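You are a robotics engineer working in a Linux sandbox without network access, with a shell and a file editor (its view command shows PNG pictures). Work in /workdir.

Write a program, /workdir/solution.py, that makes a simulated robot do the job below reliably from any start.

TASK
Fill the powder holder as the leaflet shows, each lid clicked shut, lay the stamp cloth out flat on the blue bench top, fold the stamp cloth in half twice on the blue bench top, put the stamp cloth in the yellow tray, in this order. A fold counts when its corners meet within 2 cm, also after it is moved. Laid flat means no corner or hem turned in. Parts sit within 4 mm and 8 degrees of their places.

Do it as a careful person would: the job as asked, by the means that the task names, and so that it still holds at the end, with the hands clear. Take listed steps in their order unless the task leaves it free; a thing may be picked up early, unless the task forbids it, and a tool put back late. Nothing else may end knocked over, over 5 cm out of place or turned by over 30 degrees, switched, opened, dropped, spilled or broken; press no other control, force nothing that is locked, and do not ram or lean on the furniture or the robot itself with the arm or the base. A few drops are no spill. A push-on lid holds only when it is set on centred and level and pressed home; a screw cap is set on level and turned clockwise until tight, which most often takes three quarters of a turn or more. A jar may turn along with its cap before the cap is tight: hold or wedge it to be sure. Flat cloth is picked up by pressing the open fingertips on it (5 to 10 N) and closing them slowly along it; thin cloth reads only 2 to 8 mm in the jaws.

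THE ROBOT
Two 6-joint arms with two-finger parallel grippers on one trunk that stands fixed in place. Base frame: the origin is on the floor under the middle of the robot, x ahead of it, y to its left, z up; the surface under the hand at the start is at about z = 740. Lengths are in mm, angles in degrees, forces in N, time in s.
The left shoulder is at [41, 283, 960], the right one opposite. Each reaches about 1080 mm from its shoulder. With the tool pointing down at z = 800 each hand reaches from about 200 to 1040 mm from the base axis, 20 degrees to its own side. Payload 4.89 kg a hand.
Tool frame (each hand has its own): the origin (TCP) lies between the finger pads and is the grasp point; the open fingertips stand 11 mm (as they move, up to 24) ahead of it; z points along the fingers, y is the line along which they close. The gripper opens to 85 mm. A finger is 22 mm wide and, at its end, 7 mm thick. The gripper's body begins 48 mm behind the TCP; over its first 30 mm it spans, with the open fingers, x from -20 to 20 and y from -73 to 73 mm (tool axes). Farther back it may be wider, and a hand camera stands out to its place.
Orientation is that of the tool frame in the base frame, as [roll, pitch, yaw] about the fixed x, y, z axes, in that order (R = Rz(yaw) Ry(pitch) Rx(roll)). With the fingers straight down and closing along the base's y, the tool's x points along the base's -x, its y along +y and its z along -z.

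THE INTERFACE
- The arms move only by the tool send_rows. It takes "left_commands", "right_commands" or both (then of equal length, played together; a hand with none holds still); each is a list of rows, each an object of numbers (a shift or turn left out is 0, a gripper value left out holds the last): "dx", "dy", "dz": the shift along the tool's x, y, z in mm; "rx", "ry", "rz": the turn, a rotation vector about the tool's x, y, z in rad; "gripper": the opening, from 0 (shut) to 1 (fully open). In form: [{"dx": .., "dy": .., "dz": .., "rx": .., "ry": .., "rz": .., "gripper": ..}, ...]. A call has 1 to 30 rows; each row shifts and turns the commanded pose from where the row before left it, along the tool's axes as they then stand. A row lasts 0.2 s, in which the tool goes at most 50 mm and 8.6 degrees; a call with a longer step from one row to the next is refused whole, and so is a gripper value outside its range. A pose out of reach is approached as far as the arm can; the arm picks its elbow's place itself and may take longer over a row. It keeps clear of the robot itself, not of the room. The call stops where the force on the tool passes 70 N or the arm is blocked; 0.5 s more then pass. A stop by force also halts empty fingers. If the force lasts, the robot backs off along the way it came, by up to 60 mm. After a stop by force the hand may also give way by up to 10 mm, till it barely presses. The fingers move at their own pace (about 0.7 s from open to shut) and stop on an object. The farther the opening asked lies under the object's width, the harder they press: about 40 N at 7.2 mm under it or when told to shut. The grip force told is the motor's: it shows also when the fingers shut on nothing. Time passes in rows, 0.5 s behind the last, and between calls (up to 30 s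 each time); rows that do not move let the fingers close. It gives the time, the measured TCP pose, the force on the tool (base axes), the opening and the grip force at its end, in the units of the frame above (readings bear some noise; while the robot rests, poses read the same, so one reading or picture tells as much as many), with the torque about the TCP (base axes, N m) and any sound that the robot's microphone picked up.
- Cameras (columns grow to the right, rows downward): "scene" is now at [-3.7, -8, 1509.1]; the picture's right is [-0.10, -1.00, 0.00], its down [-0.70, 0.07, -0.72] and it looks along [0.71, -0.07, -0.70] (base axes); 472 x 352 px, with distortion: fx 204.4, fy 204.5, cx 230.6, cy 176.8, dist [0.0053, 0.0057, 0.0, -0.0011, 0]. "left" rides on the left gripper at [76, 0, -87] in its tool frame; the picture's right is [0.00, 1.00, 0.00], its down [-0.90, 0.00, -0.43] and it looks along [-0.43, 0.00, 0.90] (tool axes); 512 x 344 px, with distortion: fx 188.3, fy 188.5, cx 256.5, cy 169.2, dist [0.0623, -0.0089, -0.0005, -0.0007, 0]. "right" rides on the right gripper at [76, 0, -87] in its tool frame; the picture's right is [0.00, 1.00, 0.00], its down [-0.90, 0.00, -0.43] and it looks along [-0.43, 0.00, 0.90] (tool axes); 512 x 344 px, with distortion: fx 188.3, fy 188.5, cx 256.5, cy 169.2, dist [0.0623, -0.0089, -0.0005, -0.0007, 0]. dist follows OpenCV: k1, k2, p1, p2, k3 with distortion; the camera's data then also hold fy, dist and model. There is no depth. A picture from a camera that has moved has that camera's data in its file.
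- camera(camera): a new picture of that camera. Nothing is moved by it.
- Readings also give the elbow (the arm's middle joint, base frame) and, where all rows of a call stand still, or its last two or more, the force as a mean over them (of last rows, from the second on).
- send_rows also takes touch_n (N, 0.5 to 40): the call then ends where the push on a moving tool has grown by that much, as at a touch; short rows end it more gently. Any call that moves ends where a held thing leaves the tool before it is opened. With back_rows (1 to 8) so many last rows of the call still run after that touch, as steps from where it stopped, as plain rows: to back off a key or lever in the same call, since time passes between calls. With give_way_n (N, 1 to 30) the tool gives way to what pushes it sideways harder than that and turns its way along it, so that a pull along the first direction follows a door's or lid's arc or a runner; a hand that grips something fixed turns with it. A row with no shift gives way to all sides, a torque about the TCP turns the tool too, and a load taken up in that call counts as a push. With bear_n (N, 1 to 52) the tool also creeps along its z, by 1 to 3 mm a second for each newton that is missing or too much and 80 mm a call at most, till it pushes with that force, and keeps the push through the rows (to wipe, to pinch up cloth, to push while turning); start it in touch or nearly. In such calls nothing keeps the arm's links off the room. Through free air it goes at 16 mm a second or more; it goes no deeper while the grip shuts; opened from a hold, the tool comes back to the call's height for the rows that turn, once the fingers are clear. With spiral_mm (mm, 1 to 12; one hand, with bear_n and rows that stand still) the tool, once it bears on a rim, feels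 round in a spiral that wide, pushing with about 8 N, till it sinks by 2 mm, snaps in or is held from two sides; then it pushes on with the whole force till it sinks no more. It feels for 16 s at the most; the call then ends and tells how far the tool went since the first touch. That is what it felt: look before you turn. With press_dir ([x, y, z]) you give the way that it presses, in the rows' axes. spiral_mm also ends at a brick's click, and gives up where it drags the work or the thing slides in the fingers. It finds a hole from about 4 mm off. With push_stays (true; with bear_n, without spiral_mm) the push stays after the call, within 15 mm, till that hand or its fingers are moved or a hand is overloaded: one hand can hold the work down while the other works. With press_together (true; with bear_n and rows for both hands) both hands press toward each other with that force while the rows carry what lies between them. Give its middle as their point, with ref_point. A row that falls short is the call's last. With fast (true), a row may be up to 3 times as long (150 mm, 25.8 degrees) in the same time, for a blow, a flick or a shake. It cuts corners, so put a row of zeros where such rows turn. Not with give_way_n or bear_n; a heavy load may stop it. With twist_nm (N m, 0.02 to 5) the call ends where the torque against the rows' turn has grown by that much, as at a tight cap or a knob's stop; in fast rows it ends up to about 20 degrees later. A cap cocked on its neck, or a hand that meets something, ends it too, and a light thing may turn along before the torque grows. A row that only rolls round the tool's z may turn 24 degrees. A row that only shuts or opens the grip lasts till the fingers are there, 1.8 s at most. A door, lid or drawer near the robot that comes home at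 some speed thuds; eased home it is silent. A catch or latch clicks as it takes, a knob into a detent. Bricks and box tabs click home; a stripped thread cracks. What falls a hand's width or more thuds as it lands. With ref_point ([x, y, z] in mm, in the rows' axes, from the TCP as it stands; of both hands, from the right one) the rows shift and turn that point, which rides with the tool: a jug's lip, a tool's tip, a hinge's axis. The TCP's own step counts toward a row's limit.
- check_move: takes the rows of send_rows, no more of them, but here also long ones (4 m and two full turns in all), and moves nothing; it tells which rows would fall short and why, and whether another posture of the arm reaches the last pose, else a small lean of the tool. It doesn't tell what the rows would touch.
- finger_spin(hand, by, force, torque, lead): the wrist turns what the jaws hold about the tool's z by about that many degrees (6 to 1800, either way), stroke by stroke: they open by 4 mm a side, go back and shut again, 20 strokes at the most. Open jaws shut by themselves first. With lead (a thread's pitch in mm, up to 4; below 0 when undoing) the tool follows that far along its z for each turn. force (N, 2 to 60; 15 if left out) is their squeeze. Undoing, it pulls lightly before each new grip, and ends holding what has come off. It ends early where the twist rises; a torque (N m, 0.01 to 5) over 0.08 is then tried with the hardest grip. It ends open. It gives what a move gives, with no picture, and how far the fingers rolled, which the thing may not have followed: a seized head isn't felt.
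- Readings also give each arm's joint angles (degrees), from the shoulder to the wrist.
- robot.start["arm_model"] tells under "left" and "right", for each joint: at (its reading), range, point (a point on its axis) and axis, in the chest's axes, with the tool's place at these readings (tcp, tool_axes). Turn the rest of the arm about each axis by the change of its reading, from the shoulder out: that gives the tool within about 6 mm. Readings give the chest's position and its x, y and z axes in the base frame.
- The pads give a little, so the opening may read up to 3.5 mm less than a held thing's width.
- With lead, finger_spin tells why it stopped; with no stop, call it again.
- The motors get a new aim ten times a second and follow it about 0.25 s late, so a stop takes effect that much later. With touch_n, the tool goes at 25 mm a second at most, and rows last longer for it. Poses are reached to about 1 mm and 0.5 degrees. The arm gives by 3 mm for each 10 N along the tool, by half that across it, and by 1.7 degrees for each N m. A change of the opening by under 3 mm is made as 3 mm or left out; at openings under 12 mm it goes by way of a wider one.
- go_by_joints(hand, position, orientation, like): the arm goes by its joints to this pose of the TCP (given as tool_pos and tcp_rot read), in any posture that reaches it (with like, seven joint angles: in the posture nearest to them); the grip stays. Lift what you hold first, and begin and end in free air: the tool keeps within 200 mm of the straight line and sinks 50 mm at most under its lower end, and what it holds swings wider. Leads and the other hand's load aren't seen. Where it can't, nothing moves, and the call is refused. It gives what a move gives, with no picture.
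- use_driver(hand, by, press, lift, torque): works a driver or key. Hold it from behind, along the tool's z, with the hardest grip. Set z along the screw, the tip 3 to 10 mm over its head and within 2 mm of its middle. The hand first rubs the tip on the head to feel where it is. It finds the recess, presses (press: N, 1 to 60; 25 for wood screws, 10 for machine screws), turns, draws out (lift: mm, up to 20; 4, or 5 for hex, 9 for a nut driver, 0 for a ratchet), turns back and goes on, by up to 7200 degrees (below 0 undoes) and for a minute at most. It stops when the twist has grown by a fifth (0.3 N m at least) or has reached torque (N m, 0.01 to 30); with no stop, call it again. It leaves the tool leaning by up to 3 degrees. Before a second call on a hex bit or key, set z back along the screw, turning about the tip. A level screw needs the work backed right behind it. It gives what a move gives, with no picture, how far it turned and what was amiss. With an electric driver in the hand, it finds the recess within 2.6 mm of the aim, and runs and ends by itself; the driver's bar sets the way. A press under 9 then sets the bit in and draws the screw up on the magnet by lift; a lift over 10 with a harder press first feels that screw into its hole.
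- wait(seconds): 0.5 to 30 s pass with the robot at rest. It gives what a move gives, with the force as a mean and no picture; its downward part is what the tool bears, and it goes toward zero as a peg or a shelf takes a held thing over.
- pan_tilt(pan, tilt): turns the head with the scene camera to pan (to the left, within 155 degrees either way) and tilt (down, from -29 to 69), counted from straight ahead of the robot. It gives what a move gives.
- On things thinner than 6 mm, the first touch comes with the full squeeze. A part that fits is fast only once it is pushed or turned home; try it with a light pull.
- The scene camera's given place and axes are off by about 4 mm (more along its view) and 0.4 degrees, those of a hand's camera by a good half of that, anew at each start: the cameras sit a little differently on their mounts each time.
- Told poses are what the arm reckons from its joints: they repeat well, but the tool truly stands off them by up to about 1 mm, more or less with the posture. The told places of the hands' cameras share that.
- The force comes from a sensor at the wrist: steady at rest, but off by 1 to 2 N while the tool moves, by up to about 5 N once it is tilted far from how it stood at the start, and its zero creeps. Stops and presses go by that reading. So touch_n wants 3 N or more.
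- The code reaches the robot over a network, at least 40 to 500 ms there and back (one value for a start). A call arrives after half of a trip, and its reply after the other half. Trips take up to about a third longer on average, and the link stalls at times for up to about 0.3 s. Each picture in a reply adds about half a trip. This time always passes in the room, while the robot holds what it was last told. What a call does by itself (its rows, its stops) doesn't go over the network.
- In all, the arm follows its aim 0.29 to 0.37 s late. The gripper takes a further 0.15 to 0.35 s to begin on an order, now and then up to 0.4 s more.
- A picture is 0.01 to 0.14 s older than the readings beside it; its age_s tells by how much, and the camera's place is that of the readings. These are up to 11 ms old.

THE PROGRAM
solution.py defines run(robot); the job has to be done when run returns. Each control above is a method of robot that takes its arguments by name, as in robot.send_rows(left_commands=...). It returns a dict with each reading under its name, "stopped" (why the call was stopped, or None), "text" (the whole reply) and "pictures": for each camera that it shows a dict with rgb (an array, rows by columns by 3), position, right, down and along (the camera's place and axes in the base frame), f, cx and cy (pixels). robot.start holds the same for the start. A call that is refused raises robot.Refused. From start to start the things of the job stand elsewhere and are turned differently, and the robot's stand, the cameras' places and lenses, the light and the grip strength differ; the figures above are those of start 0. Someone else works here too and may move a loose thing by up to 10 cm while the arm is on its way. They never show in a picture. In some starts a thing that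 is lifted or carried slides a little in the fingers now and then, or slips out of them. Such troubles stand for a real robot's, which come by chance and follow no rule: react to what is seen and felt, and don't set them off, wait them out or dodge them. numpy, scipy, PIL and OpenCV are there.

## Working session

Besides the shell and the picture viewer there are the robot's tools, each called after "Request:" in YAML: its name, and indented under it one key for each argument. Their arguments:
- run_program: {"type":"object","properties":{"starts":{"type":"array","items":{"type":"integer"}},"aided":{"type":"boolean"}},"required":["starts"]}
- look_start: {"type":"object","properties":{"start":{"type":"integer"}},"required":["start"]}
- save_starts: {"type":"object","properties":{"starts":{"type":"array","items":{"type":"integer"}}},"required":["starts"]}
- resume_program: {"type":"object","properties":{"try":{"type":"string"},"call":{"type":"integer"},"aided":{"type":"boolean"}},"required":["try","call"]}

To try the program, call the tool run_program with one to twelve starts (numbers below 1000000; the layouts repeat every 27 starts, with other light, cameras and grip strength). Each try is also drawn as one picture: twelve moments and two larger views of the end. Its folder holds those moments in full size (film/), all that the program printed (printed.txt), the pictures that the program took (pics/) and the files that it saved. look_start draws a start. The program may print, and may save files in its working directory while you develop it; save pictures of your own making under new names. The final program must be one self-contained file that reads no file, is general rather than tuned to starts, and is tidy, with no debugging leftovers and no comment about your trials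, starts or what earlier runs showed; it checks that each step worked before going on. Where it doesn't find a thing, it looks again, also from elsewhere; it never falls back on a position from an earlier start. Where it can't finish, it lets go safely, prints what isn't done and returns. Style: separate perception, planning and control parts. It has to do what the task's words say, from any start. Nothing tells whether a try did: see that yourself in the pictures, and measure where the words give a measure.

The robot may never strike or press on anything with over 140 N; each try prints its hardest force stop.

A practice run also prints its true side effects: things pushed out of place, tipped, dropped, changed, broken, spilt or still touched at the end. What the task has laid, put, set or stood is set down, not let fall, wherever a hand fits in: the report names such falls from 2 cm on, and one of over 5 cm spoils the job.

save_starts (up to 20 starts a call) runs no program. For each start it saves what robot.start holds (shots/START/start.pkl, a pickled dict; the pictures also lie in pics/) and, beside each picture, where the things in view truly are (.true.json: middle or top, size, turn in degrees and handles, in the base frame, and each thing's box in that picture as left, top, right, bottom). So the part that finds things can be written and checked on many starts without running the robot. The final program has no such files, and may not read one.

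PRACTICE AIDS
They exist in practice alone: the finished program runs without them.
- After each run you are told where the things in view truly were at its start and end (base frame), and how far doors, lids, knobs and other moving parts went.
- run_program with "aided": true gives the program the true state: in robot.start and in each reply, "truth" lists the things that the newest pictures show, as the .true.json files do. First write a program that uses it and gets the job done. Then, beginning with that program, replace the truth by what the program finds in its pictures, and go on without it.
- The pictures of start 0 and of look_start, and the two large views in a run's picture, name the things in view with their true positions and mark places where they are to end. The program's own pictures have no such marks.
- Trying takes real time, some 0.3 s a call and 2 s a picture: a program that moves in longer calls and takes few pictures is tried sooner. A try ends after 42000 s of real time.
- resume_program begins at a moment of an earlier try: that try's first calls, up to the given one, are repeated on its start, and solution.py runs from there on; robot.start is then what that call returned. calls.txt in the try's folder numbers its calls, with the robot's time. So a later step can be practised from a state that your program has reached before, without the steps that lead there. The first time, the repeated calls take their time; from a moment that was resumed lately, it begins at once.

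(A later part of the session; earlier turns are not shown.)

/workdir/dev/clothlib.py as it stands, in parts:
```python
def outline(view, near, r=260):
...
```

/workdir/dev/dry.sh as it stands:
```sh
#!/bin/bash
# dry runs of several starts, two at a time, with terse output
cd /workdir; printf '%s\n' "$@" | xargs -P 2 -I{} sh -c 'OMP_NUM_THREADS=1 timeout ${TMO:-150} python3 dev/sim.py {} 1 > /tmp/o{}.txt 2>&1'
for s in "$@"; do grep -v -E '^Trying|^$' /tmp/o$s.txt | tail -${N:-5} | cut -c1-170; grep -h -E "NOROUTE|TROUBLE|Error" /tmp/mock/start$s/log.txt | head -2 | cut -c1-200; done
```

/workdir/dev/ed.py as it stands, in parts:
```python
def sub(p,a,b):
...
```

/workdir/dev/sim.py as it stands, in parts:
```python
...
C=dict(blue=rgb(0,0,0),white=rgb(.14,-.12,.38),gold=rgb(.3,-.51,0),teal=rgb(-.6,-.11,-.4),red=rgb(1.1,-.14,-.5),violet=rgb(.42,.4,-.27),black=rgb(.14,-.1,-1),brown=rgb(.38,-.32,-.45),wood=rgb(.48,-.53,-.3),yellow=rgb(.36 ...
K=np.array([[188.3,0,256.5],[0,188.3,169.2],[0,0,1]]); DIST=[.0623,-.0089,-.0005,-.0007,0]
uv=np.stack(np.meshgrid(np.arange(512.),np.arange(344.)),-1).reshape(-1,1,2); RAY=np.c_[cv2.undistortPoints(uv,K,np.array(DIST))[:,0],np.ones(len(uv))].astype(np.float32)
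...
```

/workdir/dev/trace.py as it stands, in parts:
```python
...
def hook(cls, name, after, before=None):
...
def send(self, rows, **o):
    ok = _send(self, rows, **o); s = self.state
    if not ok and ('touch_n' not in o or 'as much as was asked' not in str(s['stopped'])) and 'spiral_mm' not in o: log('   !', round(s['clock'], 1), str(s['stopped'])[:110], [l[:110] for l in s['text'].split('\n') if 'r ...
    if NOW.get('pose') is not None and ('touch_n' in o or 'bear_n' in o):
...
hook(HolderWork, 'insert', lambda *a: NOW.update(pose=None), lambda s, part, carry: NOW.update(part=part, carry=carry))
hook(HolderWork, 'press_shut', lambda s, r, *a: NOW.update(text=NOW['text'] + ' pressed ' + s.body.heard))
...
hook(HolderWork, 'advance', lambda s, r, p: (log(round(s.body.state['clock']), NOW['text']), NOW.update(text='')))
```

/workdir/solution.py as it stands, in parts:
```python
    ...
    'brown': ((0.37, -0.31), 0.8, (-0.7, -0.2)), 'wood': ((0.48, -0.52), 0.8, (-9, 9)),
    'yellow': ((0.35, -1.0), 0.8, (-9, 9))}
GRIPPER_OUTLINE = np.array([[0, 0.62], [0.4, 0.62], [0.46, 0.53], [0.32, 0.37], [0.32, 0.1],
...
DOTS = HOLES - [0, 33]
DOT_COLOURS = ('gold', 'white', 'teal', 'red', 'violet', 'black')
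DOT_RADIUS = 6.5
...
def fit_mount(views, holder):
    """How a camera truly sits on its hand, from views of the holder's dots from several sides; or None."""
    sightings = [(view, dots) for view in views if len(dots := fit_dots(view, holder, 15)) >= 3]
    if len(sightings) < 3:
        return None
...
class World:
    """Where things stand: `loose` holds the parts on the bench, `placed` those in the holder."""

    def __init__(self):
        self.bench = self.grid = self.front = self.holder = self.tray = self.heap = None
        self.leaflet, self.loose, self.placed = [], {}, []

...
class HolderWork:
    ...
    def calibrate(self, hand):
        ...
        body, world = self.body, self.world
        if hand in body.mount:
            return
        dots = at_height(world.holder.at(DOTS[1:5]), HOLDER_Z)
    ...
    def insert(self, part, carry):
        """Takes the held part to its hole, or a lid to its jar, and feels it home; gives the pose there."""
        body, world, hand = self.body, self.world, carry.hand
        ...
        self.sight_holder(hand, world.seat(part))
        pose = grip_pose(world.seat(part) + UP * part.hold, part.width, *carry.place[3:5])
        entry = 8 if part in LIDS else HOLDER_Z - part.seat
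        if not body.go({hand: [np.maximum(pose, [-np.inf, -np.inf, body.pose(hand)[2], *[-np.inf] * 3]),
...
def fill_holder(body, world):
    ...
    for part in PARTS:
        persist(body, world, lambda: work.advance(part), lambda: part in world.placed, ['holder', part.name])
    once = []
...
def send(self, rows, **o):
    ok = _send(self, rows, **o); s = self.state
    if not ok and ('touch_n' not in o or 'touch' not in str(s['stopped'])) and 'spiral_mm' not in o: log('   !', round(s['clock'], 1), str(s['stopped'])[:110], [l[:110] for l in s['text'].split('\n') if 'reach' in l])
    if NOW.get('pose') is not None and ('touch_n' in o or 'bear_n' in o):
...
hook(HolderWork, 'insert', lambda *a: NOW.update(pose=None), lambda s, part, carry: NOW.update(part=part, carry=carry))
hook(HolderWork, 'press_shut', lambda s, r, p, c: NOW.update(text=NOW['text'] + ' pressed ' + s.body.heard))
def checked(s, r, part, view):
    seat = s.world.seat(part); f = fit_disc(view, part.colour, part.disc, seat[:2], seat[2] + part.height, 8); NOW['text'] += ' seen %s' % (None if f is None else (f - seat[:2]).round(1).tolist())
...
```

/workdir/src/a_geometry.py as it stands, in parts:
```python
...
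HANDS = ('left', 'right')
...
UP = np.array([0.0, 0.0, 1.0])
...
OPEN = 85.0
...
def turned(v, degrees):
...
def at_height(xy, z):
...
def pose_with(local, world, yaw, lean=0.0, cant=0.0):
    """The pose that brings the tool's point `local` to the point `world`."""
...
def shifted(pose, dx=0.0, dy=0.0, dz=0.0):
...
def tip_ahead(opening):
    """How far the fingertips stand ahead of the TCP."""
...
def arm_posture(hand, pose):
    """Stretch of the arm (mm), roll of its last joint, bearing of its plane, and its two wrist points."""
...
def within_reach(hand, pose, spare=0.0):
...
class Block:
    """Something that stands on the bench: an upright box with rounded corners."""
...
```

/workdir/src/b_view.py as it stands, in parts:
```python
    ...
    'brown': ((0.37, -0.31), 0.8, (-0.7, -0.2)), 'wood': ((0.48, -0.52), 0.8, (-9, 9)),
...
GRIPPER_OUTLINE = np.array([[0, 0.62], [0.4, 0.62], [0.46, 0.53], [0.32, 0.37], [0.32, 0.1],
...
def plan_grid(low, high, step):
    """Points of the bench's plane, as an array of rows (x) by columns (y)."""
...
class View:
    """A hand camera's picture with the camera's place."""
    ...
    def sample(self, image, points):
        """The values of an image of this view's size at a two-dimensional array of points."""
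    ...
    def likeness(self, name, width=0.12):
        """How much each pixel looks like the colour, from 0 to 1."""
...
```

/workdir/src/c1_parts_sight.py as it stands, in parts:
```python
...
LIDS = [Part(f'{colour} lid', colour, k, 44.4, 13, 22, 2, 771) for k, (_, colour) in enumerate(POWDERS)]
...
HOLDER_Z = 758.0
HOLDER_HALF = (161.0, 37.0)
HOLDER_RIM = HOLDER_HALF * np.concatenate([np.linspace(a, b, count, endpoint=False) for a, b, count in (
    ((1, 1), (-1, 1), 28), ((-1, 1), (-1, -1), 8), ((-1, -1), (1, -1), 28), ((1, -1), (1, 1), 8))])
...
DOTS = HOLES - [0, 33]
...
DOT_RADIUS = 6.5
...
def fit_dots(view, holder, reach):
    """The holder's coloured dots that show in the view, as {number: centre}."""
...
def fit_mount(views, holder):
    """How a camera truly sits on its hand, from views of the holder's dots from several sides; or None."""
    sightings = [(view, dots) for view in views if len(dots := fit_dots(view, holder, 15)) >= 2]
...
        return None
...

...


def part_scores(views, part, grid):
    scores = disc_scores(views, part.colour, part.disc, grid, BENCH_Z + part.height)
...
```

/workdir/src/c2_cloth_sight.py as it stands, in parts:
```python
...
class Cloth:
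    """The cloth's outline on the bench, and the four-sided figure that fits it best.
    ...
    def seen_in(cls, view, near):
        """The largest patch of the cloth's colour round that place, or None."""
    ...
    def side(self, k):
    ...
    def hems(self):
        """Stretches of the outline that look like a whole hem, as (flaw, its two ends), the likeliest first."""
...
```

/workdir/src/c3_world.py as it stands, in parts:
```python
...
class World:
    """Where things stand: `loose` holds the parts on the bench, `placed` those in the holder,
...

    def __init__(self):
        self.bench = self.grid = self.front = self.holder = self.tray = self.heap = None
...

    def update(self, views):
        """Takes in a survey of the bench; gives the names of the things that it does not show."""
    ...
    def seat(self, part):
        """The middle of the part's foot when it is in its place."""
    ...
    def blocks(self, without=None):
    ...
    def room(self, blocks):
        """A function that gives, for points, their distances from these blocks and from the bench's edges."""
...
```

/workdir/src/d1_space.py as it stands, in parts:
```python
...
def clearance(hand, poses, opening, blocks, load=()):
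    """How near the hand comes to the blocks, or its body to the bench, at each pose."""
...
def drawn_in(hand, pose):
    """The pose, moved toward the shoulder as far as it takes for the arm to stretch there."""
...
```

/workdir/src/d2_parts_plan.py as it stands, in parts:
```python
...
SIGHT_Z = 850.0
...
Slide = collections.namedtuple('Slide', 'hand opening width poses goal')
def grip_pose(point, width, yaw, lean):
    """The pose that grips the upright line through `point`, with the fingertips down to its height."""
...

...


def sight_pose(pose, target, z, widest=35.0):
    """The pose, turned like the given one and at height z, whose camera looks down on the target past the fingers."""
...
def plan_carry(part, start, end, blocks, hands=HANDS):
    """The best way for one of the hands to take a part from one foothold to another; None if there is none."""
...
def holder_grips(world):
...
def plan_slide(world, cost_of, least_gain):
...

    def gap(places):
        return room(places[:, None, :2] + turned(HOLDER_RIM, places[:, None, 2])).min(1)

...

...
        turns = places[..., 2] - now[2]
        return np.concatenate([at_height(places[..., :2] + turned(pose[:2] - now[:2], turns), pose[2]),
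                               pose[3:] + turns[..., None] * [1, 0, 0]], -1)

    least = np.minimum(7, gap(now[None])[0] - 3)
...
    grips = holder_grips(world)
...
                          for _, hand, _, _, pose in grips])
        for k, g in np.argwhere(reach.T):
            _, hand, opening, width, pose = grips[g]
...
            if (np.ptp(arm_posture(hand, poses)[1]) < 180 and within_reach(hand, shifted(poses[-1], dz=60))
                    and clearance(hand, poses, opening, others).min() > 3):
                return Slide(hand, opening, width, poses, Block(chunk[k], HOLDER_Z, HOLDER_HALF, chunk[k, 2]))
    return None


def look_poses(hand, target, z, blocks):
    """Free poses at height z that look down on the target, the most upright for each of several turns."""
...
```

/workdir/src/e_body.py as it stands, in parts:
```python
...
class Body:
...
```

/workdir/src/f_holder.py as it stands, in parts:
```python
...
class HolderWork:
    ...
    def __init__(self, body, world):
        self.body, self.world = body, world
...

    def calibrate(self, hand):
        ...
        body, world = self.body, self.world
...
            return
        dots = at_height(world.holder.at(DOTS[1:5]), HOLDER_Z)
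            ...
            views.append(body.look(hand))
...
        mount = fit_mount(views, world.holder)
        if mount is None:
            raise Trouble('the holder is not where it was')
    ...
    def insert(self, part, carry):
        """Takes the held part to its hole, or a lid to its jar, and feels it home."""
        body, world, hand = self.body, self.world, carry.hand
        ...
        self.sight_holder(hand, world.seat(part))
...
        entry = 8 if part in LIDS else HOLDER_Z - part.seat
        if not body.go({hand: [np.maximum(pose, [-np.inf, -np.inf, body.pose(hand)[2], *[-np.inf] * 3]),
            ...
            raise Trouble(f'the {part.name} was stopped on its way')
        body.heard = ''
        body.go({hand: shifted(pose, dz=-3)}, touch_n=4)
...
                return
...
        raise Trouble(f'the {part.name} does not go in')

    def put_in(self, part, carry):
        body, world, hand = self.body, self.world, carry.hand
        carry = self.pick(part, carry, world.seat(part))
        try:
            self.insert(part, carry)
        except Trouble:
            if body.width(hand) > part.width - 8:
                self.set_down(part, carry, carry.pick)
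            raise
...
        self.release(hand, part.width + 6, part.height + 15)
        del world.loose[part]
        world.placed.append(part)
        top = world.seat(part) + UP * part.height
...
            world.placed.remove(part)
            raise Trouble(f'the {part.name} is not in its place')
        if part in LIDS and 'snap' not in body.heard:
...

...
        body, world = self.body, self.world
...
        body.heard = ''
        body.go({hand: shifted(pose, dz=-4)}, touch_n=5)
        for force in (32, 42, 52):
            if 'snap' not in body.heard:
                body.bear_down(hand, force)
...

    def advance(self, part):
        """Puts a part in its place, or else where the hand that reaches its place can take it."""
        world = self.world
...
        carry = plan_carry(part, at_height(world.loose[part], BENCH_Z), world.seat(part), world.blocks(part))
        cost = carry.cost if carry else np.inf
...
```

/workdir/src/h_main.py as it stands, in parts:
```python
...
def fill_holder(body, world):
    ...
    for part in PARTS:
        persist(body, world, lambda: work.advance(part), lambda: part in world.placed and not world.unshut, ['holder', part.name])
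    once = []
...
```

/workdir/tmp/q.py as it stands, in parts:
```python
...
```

View /workdir/tmp/a.png

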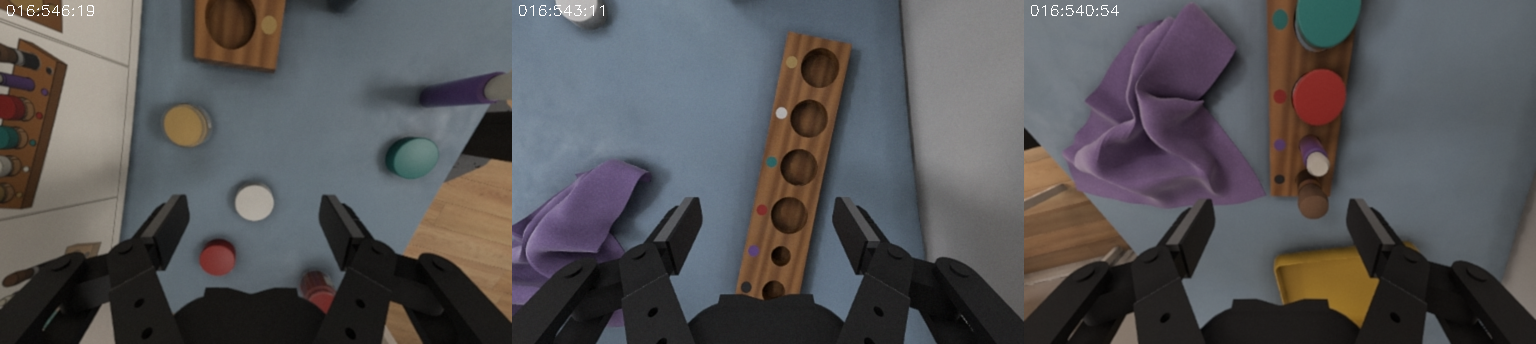

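```bash
cd /workdir; python3 - <<'EOF'
exec(open('/workdir/dev/ed.py').read())
sub('b_view.py',"    'yellow': ((0.35, -1.0), 0.8, (-9, 9))}","    'yellow': ((0.35, -1.0), 0.8, (-9, 9)), 'slate': ((0.25, -0.2), 0.0, (-9, -0.55))}")
sub('c1_parts_sight.py',"DOT_COLOURS = ('gold', 'white', 'teal', 'red', 'violet', 'black')","DOT_COLOURS = ('gold', 'paper', 'teal', 'red', 'violet', 'slate')")
sub('c1_parts_sight.py',"if len(dots := fit_dots(view, holder, 15)) >= 3]\n    if len(sightings) < 3:","if len(dots := fit_dots(view, holder, 15)) >= 2]\n    if len(sightings) < 3 or sum(len(dots) for _, dots in sightings) < 10:")
sub('c1_parts_sight.py','''def part_scores(views''','''def shows_at(view, part, foot):
    """Whether the part's colour shows where its top would be."""
    points = at_height(foot[:2] + plan_grid((-1, -1), (1.1, 1.1), 0.25) * part.disc / 2, foot[2] + part.height)
    return view.sample(view.likeness(part.colour), points).mean() > 0.35


def part_scores(views''')
sub('c3_world.py',"self.leaflet, self.loose, self.placed = [], {}, []","self.leaflet, self.loose, self.placed, self.unshut = [], {}, [], []")
sub('c3_world.py','''`placed` those in the holder."""''','''`placed` those in the holder,
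    and `unshut` the lids among these that have not yet clicked."""''')
s=open('src/d2_parts_plan.py').read(); a=s.index('    def gap(places):'); b=s.index('def look_poses')
s=s[:a]+'''    def gap(places):
        return room(places[:, None, :2] + turned(HOLDER_RIM, places[:, None, 2])).min(1)

    def on_way(moves, shares):
        """Where the holder is after these shares of moves, each given as a goal and how the way there is bent."""
        return now + (moves[..., :3] - now) * np.asarray(shares)[..., None] ** moves[..., 3:] ** [1, -1, 0]

    def along(pose, moves, shares):
        places = on_way(moves, shares)
        turns = places[..., 2] - now[2]
        return np.concatenate([at_height(places[..., :2] + turned(pose[:2] - now[:2], turns), pose[2]),
                               pose[3:] + turns[..., None] * [1, 0, 0]], -1)

    least = np.minimum(7, gap(now[None])[0] - 3)
    moves = np.array([[*goal, bend] for goal in goals[(gap(goals) > 10).all(1)] for bend in (1, 2.2, 0.45)]).reshape(-1, 4)
    shares = np.linspace(0, 1, 30) ** 1.5
    for share in shares[1:-1]:
        moves = moves[(gap(on_way(moves, share)) > least).all(1)]
    grips = holder_grips(world)
    for chunk in np.array_split(moves, len(moves) // 100 + 1) if grips else ():
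        reach = np.array([within_reach(hand, along(pose, chunk[:, None], shares[5::4]), 3).all(1)
                          for _, hand, _, _, pose in grips])
        for k, g in np.argwhere(reach.T):
            _, hand, opening, width, pose = grips[g]
            poses = along(pose, chunk[k], shares[np.r_[0, 1:30:2]])
            if (np.ptp(arm_posture(hand, poses)[1]) < 180 and within_reach(hand, shifted(poses[-1], dz=60))
                    and clearance(hand, poses, opening, others).min() > 3):
                return Slide(hand, opening, width, poses, Block(chunk[k], HOLDER_Z, HOLDER_HALF, chunk[k, 2]))
    return None


'''+s[b:]
open('src/d2_parts_plan.py','w').write(s)
sub('f_holder.py',"        self.body, self.world = body, world\n","        self.body, self.world = body, world\n        self.calibrations = dict.fromkeys(HANDS, 0)\n")
sub('f_holder.py',"        if hand in body.mount:\n            return","        if hand in body.mount or self.calibrations[hand] == 2:\n            return")
sub('f_holder.py',"        mount = fit_mount(views, world.holder)\n","        self.calibrations[hand] += 1\n        mount = fit_mount(views, world.holder)\n")
s=open('src/f_holder.py').read(); a=s.index("        body.heard = ''\n"); b=s.index('    def advance(')
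s=s[:a]+'''        body.heard = ''
        body.go({hand: shifted(pose, dz=-3)}, touch_n=4)
        for options in ({}, {'spiral_mm': 5}, {'spiral_mm': 8}, None):
            if body.pose(hand)[2] < pose[2] + 4 or 'snap' in body.heard:
                return
            if options is not None:
                body.bear_down(hand, 10, **options)
        raise Trouble(f'the {part.name} does not go in')

    def put_in(self, part, carry):
        body, world, hand = self.body, self.world, carry.hand
        carry = self.pick(part, carry, world.seat(part))
        try:
            self.insert(part, carry)
        except Trouble:
            if body.width(hand) > part.width - 8:
                self.set_down(part, carry, carry.pick)
            raise
        world.holder.centre += (body.pose(hand) - seated_pose(world, part, carry))[:2]
        self.release(hand, part.width + 6, part.height + 15)
        del world.loose[part]
        world.placed.append(part)
        top = world.seat(part) + UP * part.height
        body.travel({hand: drawn_in(hand, sight_pose(carry.place, top, top[2] + 100, 20))}, world.blocks(), OPEN, SIGHT_Z)
        if not shows_at(body.look(hand), part, world.seat(part)):
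            world.placed.remove(part)
            raise Trouble(f'the {part.name} is not in its place')
        if part in LIDS and 'snap' not in body.heard:
            world.unshut.append(part)
            self.press_shut(part, hand, carry.place)

    def press_shut(self, lid, hand, like):
        """Presses on a seated lid with the shut fingers, turned like the given pose, until it clicks."""
        body, world = self.body, self.world
        pose = pose_with([11.0 * np.sign(round(like[4])), 0, tip_ahead(0)], world.seat(lid) + UP * lid.height, *like[3:5])
        body.go_alone(hand, shifted(pose, dz=30), world.blocks(), 0, SIGHT_Z)
        body.heard = ''
        body.go({hand: shifted(pose, dz=-4)}, touch_n=5)
        for force in (32, 42, 52):
            if 'snap' not in body.heard:
                body.bear_down(hand, force)
        body.go({hand: shifted(pose, dz=30)})
        if 'snap' not in body.heard:
            raise Trouble(f'the {lid.name} does not click shut')
        world.unshut.remove(lid)

    def shut_again(self, lid):
        carry = plan_carry(lid, self.world.seat(lid), self.world.seat(lid), self.world.blocks(lid))
        if carry is None:
            raise Trouble(f'the {lid.name} is out of reach')
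        self.look_at_holder(carry.hand, carry.place)
        self.press_shut(lid, carry.hand, carry.place)

'''+s[b:]
s=s.replace("        pose = grip_pose(world.seat(part) + UP * part.hold, part.width, *carry.place[3:5])\n","        pose = seated_pose(world, part, carry)\n")
s=s.replace("and feels it home; gives the pose there.","and feels it home.")
s=s.replace('''        world = self.world
        carry = plan_carry(part, at_height''','''        world = self.world
        if part in world.unshut:
            return self.shut_again(part)
        carry = plan_carry(part, at_height''')
open('src/f_holder.py','w').write(s)
sub('d2_parts_plan.py','def sight_pose(','''def seated_pose(world, part, carry):
    return grip_pose(world.seat(part) + UP * part.hold, part.width, *carry.place[3:5])


def sight_pose(''')
sub('h_main.py',"lambda: part in world.placed,","lambda: part in world.placed and not world.unshut,")
sub('/workdir/dev/trace.py',"'touch' not in str(s['stopped'])","'as much as was asked' not in str(s['stopped'])")
s=open('dev/trace.py').read(); a=s.index('def checked('); b=s.index("hook(HolderWork, 'advance'")
s=s[:a]+'''_shows = shows_at
def shows_at(view, part, foot):
    points = at_height(foot[:2] + plan_grid((-1, -1), (1.1, 1.1), 0.25) * part.disc / 2, foot[2] + part.height)
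    NOW['text'] += ' seen %.2f' % view.sample(view.likeness(part.colour), points).mean(); return _shows(view, part, foot)
'''+s[b:]
s=s.replace("lambda s, r, p, c: NOW.update(text=NOW['text'] + ' pressed","lambda s, r, *a: NOW.update(text=NOW['text'] + ' pressed")
open('dev/trace.py','w').write(s)
EOF
python3 tmp/q1.py; time python3 tmp/q3.py | tail -1; bash dev/build.sh dev/trace.py dev/dbg.py; timeout 300 dev/dry.sh 6 11 19 25;  grep -h "^holder" /tmp/mock/start{6,11,19,25}/log.txt
```

```text
gold 194 0.86 lowscore 0.08 [0.48 0.86]
paper 254 1.0 lowscore 0.0 [0.82 0.93]
teal 295 1.0 lowscore 0.0 [0.67 0.81]
red 299 0.98 lowscore 0.02 [0.53 0.71]
violet 269 0.98 lowscore 0.02 [0.77 0.86]
slate 218 0.98 lowscore 0.0 [0.63 0.78]
(array([ 959., -193.]), np.float64(-90.0))
6 calls 1 pics 1 clock 2 cpu 0 placed 0
KeyError: 'paper'
11 calls 1 pics 1 clock 2 cpu 0 placed 0
KeyError: 'paper'
19 calls 1 pics 1 clock 2 cpu 0 placed 0
KeyError: 'paper'
25 calls 1 pics 1 clock 2 cpu 0 placed 0
KeyError: 'paper'
real	0m10.041s
user	0m8.647s
sys	0m1.753s
```

```bash
cd /workdir; sed -i "s/^K=np.array/C.update(paper=C['white'],slate=C['black']); K=np.array/" dev/sim.py; timeout 300 dev/dry.sh 6 11 19 25;  grep -h "^holder" /tmp/mock/start{6,11,19,25}/log.txt; cat dev/e10.py; cat dev/lab.py | head -80
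```

```text
6 calls 184 pics 51 clock 350 cpu 46 placed 10
11 calls 194 pics 52 clock 371 cpu 55 placed 10
19 calls 184 pics 51 clock 360 cpu 44 placed 10
25 calls 153 pics 42 clock 293 cpu 50 placed 10
holder [924.0, -37.0] -89 ? cost 3.4 t 41
holder [1067.0, -217.0] -113 ? cost 0.0 t 350
holder [911.0, -71.0] 123 ? cost 4.0 t 58
holder [1043.0, -167.0] 116 ? cost 1.6 t 371
holder [897.0, -86.0] -106 ? cost 1.6 t 35
holder [1017.0, -146.0] -98 ? cost 0.1 t 360
holder [776.0, 97.0] -1 ? cost 2.6 t 8
holder [1005.0, -132.0] -73 ? cost 1.0 t 293
LINE = {0: -130, 3: -120, 22: -125, 23: -125, 16: -95, 17: -65, 24: -75}[START % 27]
SHORT = 2
class W:
    def __init__(s, T):
        s.T = T; s.front = T['blue bench top']['top'][0] - 269
        s.cloth = type('c', (), dict(centre=np.array(T['stamp cloth']['centre'][:2])))
    def cloth_line(s): return LINE
    def find_cloth(s): raise Trouble('lost')
    @property
    def tray(s): Y = s.T['yellow tray']; return Block(Y['centre'], 762, (100, 105), Y['yaw'])
    def blocks(s):
        H = s.T['powder holder']
        return [Block(H['centre'], 758, (161, 37), H['yaw'])] + ([s.tray] if 'yellow tray' in s.T else [])
N = [0]; WORLD = []
def blook(self, hand):
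    p = self.robot.camera(camera=hand); self.state = dict(self.state, truth=p.get('truth', [])); WORLD[0].T.update(truth(self))
    v = self.view = View(p['pictures'][hand], self.cast[hand]); self.cast[hand] = v.cast; self.pic = p['pictures'][hand]
    F = WORLD[0].front; g = at_height(plan_grid((F - 14, v.origin[1] - 260), (F + 14, v.origin[1] + 260), .5), 740)
    L = v.sample(cv2.GaussianBlur(v.rgb, (0, 0), .3), g); inn, out = L[-8:].mean(0), L[:8].mean(0); d = inn - out
    ok = (v.sample(v.likeness('blue'), g)[-8:].min(0) > .6) & (np.linalg.norm(d, axis=1) > 25) & (v.sample(v.clear, g).min(0) > .9)
    if ok.sum() > 100: self.e = np.median((F + 13.75 - .5 * (((L - out) * d).sum(-1) / (d * d).sum(-1)).sum(0))[ok]) - F
    v.origin[0] -= getattr(self, 'e', 0)
    return v
Body.look = blook
def traced_call(name, after=None):
    f = getattr(ClothWork, name)
    def g(self, *a, **k):
        r = f(self, *a, **k)
        (after or (lambda *_: log(name, r if isinstance(r, bool) else '')))(self, r, a); return r
    setattr(ClothWork, name, g)
def seen(self, c, a):
    b = self.body; name = f'{N[0]:02d}'; N[0] += 1
    snap(b, b.view, name, c.centre); pickle.dump(dict(pic=b.pic, cast=b.view.cast, truth=truth(b), e=getattr(b, 'e', 0)), open(f'top_{name}.pkl', 'wb'))
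    cl(b, name); log('      seen %.3f' % c.spread, c.sides.round().astype(int), 'gap %.0f e %.1f t %.0f' % (c.gaps.max(), getattr(b, 'e', 0), b.state['clock']))
traced_call('look', seen)
traced_call('take', lambda s, r, a: log('take', r[1], [s.body.width(h) for h in r[0]], [round(s.body.force(h)[2]) for h in r[0]]))
traced_call('shove', lambda s, r, a: log('shove', np.array(a[2]) - a[1], round(a[3]) if len(a) > 3 else 0))
traced_call('trail', lambda s, r, a: log('trail', round(a[1]), '->', round(s.body.pose('left')[1] - s.body.pose('right')[1]), a[2], [s.body.width(h) for h in HANDS]))
traced_call('lay_by_pinch'); traced_call('lay_by_hem')
def run(robot):
    b = Body(robot); w = W(truth(b)); WORLD.append(w); job = ClothWork(b, w)
    _l = job.look
    def limited():
        if b.state['clock'] > 420: raise Trouble('time')
        return _l()
    job.look = limited
    c = job.flatten(); log('FLAT')
    c = job.fold(c, c.side_facing([-1, 0])); log('FOLD1')
    c = job.fold(c, c.side_facing([-1, .01], (1, 3))); log('FOLD2')
    job.stow(c); log('STOWED')
class W:
    def __init__(s, T):
        s.T = T; s.front = T['blue bench top']['top'][0] - 269
        s.cloth = type('c', (), dict(centre=np.array(T['stamp cloth']['centre'][:2])))
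    def cloth_line(s): return -100
    def blocks(s):
        H, Y = s.T['powder holder'], s.T['yellow tray']
        return [Block(H['centre'], 758, (161, 37), H['yaw']), Block(Y['centre'], 762, (100, 105), Y['yaw'])]
N = [0]
_look = ClothWork.look; _pinch = ClothWork.pinch
def blook(self, hand):
    p = self.robot.camera(camera=hand); self.state = dict(self.state, truth=p.get('truth', []))
    self.view = View(p['pictures'][hand], self.cast[hand]); self.cast[hand] = self.view.cast; self.pic = p['pictures'][hand]
    return self.view
Body.look = blook
def look(self, hand=None):
    c = _look(self, hand); b = self.body; name = f'{N[0]:02d}'; N[0] += 1
    snap(b, b.view, name, c.centre); pickle.dump(dict(pic=b.pic, cast=b.view.cast, truth=truth(b)), open(f'top_{name}.pkl', 'wb'))
    c.true = cl(b, name); log('      seen %.3f' % c.spread, np.linalg.norm(np.roll(c.tips, -1, 0) - c.tips, axis=1).round(), 't', b.state['clock'])
    return c
ClothWork.look = look
def pinch(self, poses, opening):
    r = _pinch(self, poses, opening); rep(self.body, 'pinched', poses); return r
ClothWork.pinch = pinch
def setup(robot):
    b = Body(robot)
    if 'left_tool_pos' not in b.state: b.state = robot.wait(seconds=0.5)
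    T = truth(b)
    T.setdefault('yellow tray', dict(centre=[786, -443, 751], yaw=-94)); T.setdefault('powder holder', dict(centre=[988, -119, 749], yaw=-109))
    T.setdefault('blue bench top', dict(top=[869, -75, 740])); T.setdefault('stamp cloth', dict(centre=[730, -90, 745]))
    w = W(T); return b, w, ClothWork(b, w), T
def face_pose(hand, tip, pitch, splay=6.0, turn=0.0):
    s = SIDE[hand]
    axes = axes_of([0, 0, 0, turn - 90 * s, 0, s * pitch]) @ FINGERS_DOWN @ axes_of([0, 0, 0, 0, splay, 0])
    return pose_from(np.asarray(tip, float) - 24 * axes[:, 2], axes)
def near_side(c):
    k = np.argmin([(c.corners[i] + c.corners[(i + 1) % 4])[0] for i in range(4)])
    return c.corners[[k, (k + 1) % 4, (k + 3) % 4, (k + 2) % 4]]  # near left, near right, far left, far right
PITCH = 65
def face_grip(b, tips, splay=6.0, opening=50):
    hs = list(tips)
    b.travel({h: face_pose(h, tips[h] + [-70, 0, 130], 20, splay + 4) for h in hs}, [], opening)
    b.go({h: [face_pose(h, tips[h] + [-60, 0, 60], 50, splay + 2), face_pose(h, tips[h] + [-48, 0, 8], PITCH, splay)] for h in hs}, step=50, swing=12)
    b.go({h: [face_pose(h, tips[h] + [x, 0, 0], PITCH, splay) for x in (-24, -6, 0)] for h in hs}, step=20)
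    b.grip(hs, 0); rep(b, 'face grip', hs)
def shove(job, start, end, turn, hand='right', opening=70, yaw=0):
    b = job.body
    job.touch_down({hand: np.array([*start, 741 + tip_ahead(opening) + 4, yaw + 15 * -SIDE[hand] - turn / 2, 0, 0])}, opening); b.grip([hand], before=3, bear_n=5)
    b.go({hand: b.pose(hand) + [*(np.array(end) - start), 0, turn, 0, 0]}, step=8, swing=7, bear_n=5); job.rise([hand]); job.near = np.array(end, float)
def carry_fold(job, c, F, insets=(22, 14), short=4, splay=6):
    b = job.body; q = near_side(c); log('fig', q)
    tips = {'left': np.array([F - 4, q[0, 1] - insets[0], 742]), 'right': np.array([F - 4, q[1, 1] + insets[1], 742])}
    tab = F - 4 - q[:2, 0]; log('tab', tab)
    face_grip(b, tips, splay); cl(b, 'gripped')
    paths = {}
    for k, h in enumerate(HANDS):
        goal = np.array([q[2 + k, 0] - tab[k] - short, tips[h][1] + q[2 + k, 1] - q[k, 1], 750]); d = goal - tips[h]
        paths[h] = [face_pose(h, tips[h] + d * (1 - np.cos(a)) / 2 + UP * 0.42 * d[0] * np.sin(a), PITCH * max(0, 1 - a / 1.57), splay) for a in np.radians(np.arange(15, 181, 15))]
    b.go({h: p[:6] for h, p in paths.items()}, step=16); rep(b, 'apex'); cl(b, 'apex')
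    b.go({h: p[6:] for h, p in paths.items()}, step=14); rep(b, 'down'); cl(b, 'down')
    b.grip(HANDS, 16); cl(b, 'open')
    b.go({h: [shifted(b.pose(h), 12, 0, 3), shifted(b.pose(h), 30, 0, 8), shifted(b.pose(h), 36, 0, 60)] for h in HANDS}, step=8)
    job.near = (q[2] + q[3]) / 2 - [60, 0]
def to_tray(job, c, F, Y, across):
    b = job.body; q = near_side(c); log('fig', q); tip = np.array([F - 4, q[0, 1] + across * (q[1, 1] - q[0, 1]), 743]); off = c.corners.mean(0) - tip[:2]
    face_grip(b, {'right': tip}, 0); cl(b, 'gripped'); L = q[2:, 0].mean() - tip[0]
    b.go({'right': [face_pose('right', tip + [L * (1 - np.cos(a)) * .9, 0, L * np.sin(a) * .95], PITCH * (1 - a / 1.571), 0) for a in np.radians([15, 30, 50, 70, 90])] + [face_pose('right', tip + [L * .9, 0, L + 55], 0, 0)]}, step=15); rep(b, 'up', ['right']); cl(b, 'up')
    turn = (Y['yaw'] + 45) % 90 - 45; u = heading(turn); end = np.array(Y['centre'][:2]) - off[0] * u - off[1] * left_of(u)
    b.go({'right': face_pose('right', [*(end + u * (L + 4)), 743 + L + 55], 0, 0, turn)}, step=22); cl(b, 'over')
    b.go({'right': [face_pose('right', [*(end + u * (L + 4)), 752 + L], 0, 0, turn)] + [face_pose('right', [*(end + u * L * (1 - np.cos(a))), 754 + (L - 10) * np.sin(a)], 55 * (1 - a / 1.571), 0, turn) for a in np.radians([80, 65, 50, 35, 20, 10, 0])]}, step=12); cl(b, 'in'); rep(b, 'in', ['right'])
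    b.go({'right': shifted(b.pose('right'), 0, 0, 4)}, grip=16); b.grip(['right'], 16); cl(b, 'open')
    p = b.pose('right'); b.go({'right': [shifted(p, *(-axes_of(p)[:, 2] * d)) for d in (36, 90)]}, step=10); job.near = np.array(Y['centre'][:2])
```

```bash
cd /workdir; ls runs | sed 's/_start/ /' | awk '{a[$1]=a[$1]" "$2} END{for(k in a) print k":"a[k]}' | sort | tail -7; python3 tmp/mont.py tmp/a.png 6 0.62 runs/015_*/top_00.png runs/015_*/top_01.png; grep -h -A1 "^   01 " runs/015_*/log.txt | grep -v '^--' | sed 's/, /,/g' | cut -c1-130 | head -24
```

```text
010: 300 313 327 340 354 367 381 394
011: 300 311 327 338 354 365 381 392
012: 300 327 354 381 408 435 462 489
013: 381
014: 381
015: 297 300 313 314 319 320 324 327 340 341 346 347
016: 540 541 542 543 544 546 551 552 555 556 561 565
   01 [[765,3,4],[827,-50,1],[862,-253,1],[620,-216,1]] open 0.6 top 780.0 sides [82,206,245,263]
      seen 0.598 [249,128,226,256] gap 29 e -4.0 t 41
   01 [[598,21,1],[823,-25,1],[843,-268,1],[607,-269,1]] open 0.9 top 757.0 sides [230,244,236,290]
      seen 0.946 [261,245,291,247] gap 15 e -5.9 t 40
   01 [[611,62,1],[852,60,7],[863,-222,8],[619,-230,1]] open 1.0 top 749.0 sides [241,282,244,292]
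      seen 0.948 [280,235,290,239] gap 10 e -3.0 t 42
   01 [[698,135,1],[838,39,1],[853,-182,6],[612,-140,1]] open 0.8 top 771.0 sides [170,222,245,288]
      seen 0.778 [254,170,295,250] gap 13 e -5.9 t 39
   01 [[598,-53,2],[830,-27,2],[852,-241,6],[609,-256,1]] open 0.8 top 766.0 sides [233,215,244,203]
      seen 0.825 [248,240,243,242] gap 6 e -8.9 t 39
   01 [[612,-37,1],[812,-28,1],[845,-247,1],[598,-243,1]] open 0.8 top 764.0 sides [200,221,247,206]
      seen 0.804 [254,221,242,246] gap 9 e -4.9 t 44
   01 [[716,64,1],[821,-21,1],[847,-237,16],[610,-203,1]] open 0.7 top 783.0 sides [135,218,240,287]
      seen 0.678 [233,135,310,246] gap 28 e -8.8 t 42
   01 [[590,9,1],[819,-25,1],[862,-252,4],[621,-247,1]] open 0.9 top 757.0 sides [232,231,241,258]
      seen 0.889 [259,245,279,231] gap 13 e -6.6 t 40
   01 [[613,13,2],[809,22,1],[866,-213,4],[620,-221,1]] open 0.8 top 765.0 sides [196,242,246,234]
      seen 0.763 [227,213,253,245] gap 18 e -5.1 t 46
   01 [[746,59,52],[834,35,1],[851,-186,1],[610,-153,1]] open 0.7 top 792.0 sides [105,222,243,257]
      seen 0.670 [257,120,269,272] gap 32 e -5.8 t 41
   01 [[622,-9,1],[825,-22,2],[851,-258,1],[605,-246,1]] open 0.8 top 770.0 sides [203,237,246,238]
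      seen 0.835 [259,215,255,251] gap 11 e -6.3 t 38
   01 [[614,-41,2],[810,-39,4],[841,-237,20],[610,-251,1]] open 0.7 top 769.0 sides [196,201,232,210]
      seen 0.731 [239,209,250,221] gap 19 e -7.3 t 36
```

View /workdir/tmp/a.png

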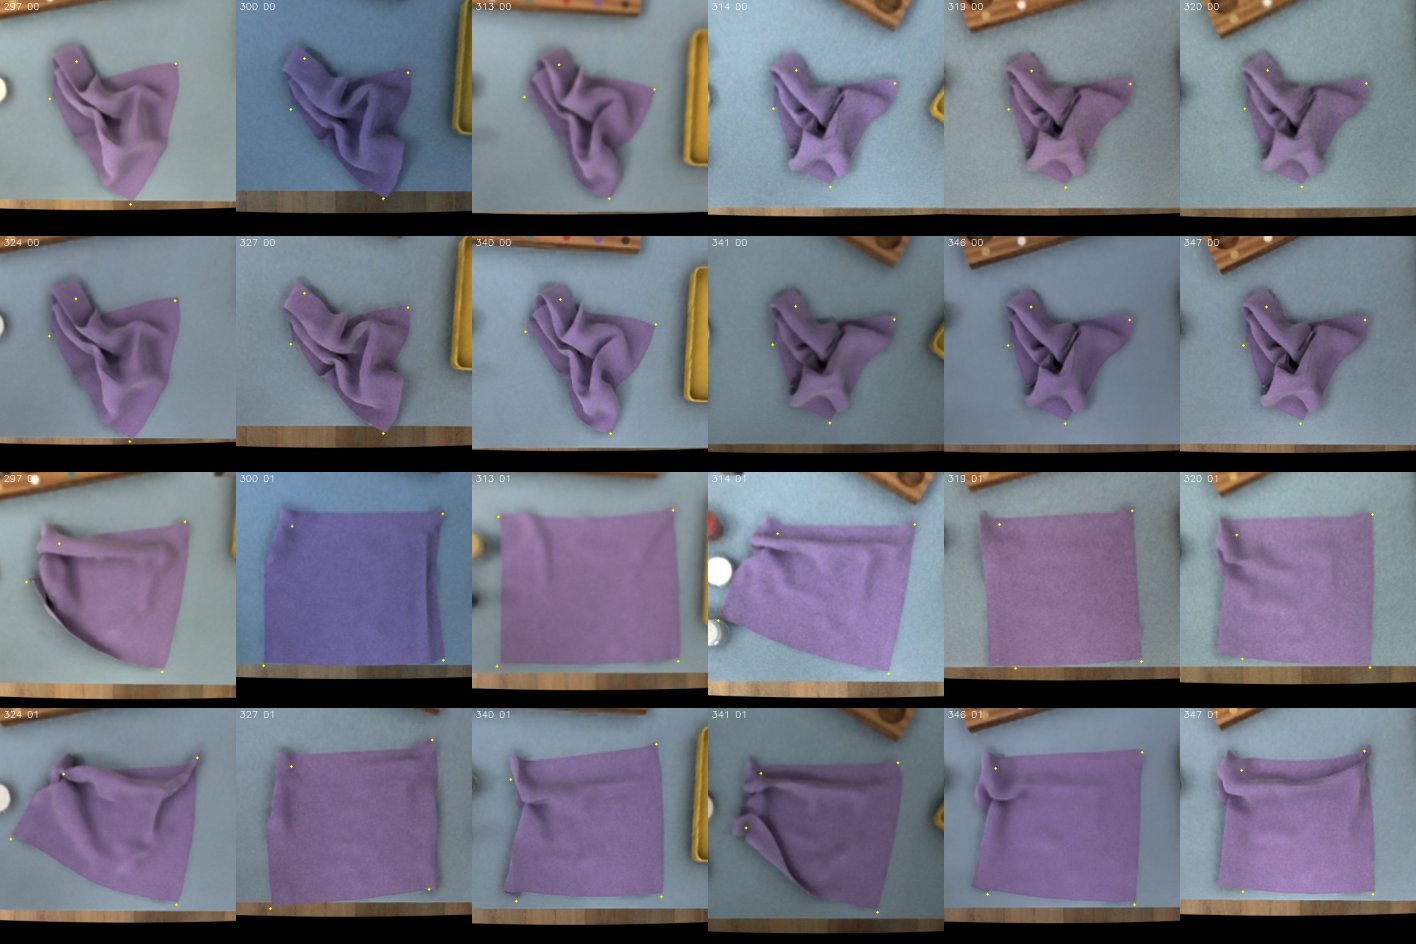

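```bash
cd /workdir
grep -h "^trail" runs/015_*/log.txt | tr '\n' ';'; echo; cat > tmp/c1.py <<'EOF'
exec(open('/workdir/tmp/q.py').read())
for k in ('00','01'):
  for f in sorted(glob.glob(f'/workdir/runs/015_*/top_{k}.pkl')):
    p=pickle.load(open(f,'rb')); v=View(p['pic'],p['cast']); v.origin[0]-=p['e']+5.5; t=p['truth']['stamp cloth']; T=np.array(t['own_corners'])[:,:2]
    c=Cloth.seen_in(v,t['centre'])
    nm=lambda q:'%d%s'%(np.linalg.norm(T-q,axis=1).argmin(),'' if np.linalg.norm(T-q,axis=1).min()<13 else '?')
    print(f[-14:-11],k,[f'{nm(e[0])}-{nm(e[1])}:{fl:.0f}' for fl,e in c.hems()[:4]], [f'{nm(c.outline[i])}:{fl:.0f}' for i,fl in c.points()] if k=='00' else '')
EOF
python3 tmp/c1.py | tr -d "'"
```

```text
trail 154 -> 176 245.0 [3.1, 2.8];trail 166 -> 220 245.0 [1.7, 2.3];trail 147 -> 193 245.0 [2.3, 2.3];trail 155 -> 199 245.0 [3.0, 2.7];trail 157 -> 211 245.0 [1.9, 1.9];trail 156 -> 211 245.0 [1.9, 1.9];trail 157 -> 195 245.0 [3.6, 2.8];trail 163 -> 211 245.0 [2.0, 3.2];trail 147 -> 189 245.0 [2.3, 2.3];trail 155 -> 192 245.0 [4.0, 1.9];trail 158 -> 218 245.0 [2.0, 2.4];trail 159 -> 217 245.0 [2.0, 2.8];
297 00 [3-2:29] [2:1, 1?:11, 1?:22, 3:10]
300 00 [3-2:44] [3?:40, 2:0, 1?:2, 1?:35, 3:10]
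313 00 [0-3:59] [3:12, 2:4, 1?:14, 1?:36, 0:21]
314 00 [] [3?:36, 2:0, 1?:13, 1?:24, 3?:5, 3:21]
319 00 [] [3?:36, 2:0, 1?:12, 1?:25, 3?:6, 3:19]
320 00 [] [3?:35, 2:1, 1?:17, 1?:25, 3?:5, 3:20]
324 00 [3-2:26] [2:4, 1?:10, 1?:23, 3:10]
327 00 [] [3?:37, 2:0, 1?:3, 1?:35, 3:9]
340 00 [0-3:57] [3:10, 2:2, 1?:15, 1?:33, 0:21]
341 00 [] [3?:36, 2:0, 1?:14, 1?:24, 3?:6, 3:21]
346 00 [] [3?:33, 2:0, 1?:13, 1?:23, 3?:8, 3:20]
347 00 [] [3?:35, 2:0, 1?:12, 1?:25, 3?:7, 3:19]
297 01 [3-2:13, 2-1?:28] 
300 01 [1?-0:15, 3-2:16, 0-3:19, 2-1?:31] 
313 01 [1-0:6, 3-2:9, 0-3:21, 2-1:27] 
314 01 [3-2:8, 2-1?:13, 0-3:24] 
319 01 [2-1?:3, 1?-0?:4, 3-2:4, 0?-3:8] 
320 01 [2-1?:5, 3-2:6, 0?-3:11, 1?-0?:32] 
324 01 [3-2:12, 0-3:32, 2-1?:45] 
327 01 [3?-2:8, 2-1?:12, 1?-0:14, 0-3?:34] 
340 01 [2-1?:10, 3-2:11, 0?-3:31, 1?-0?:36] 
341 01 [2-1?:8, 3-2:17] 
346 01 [3-2:7, 2-1?:20, 1?-0?:29] 
347 01 [3-2:15, 0?-3:17, 2-1?:21, 1?-0?:32] 
```

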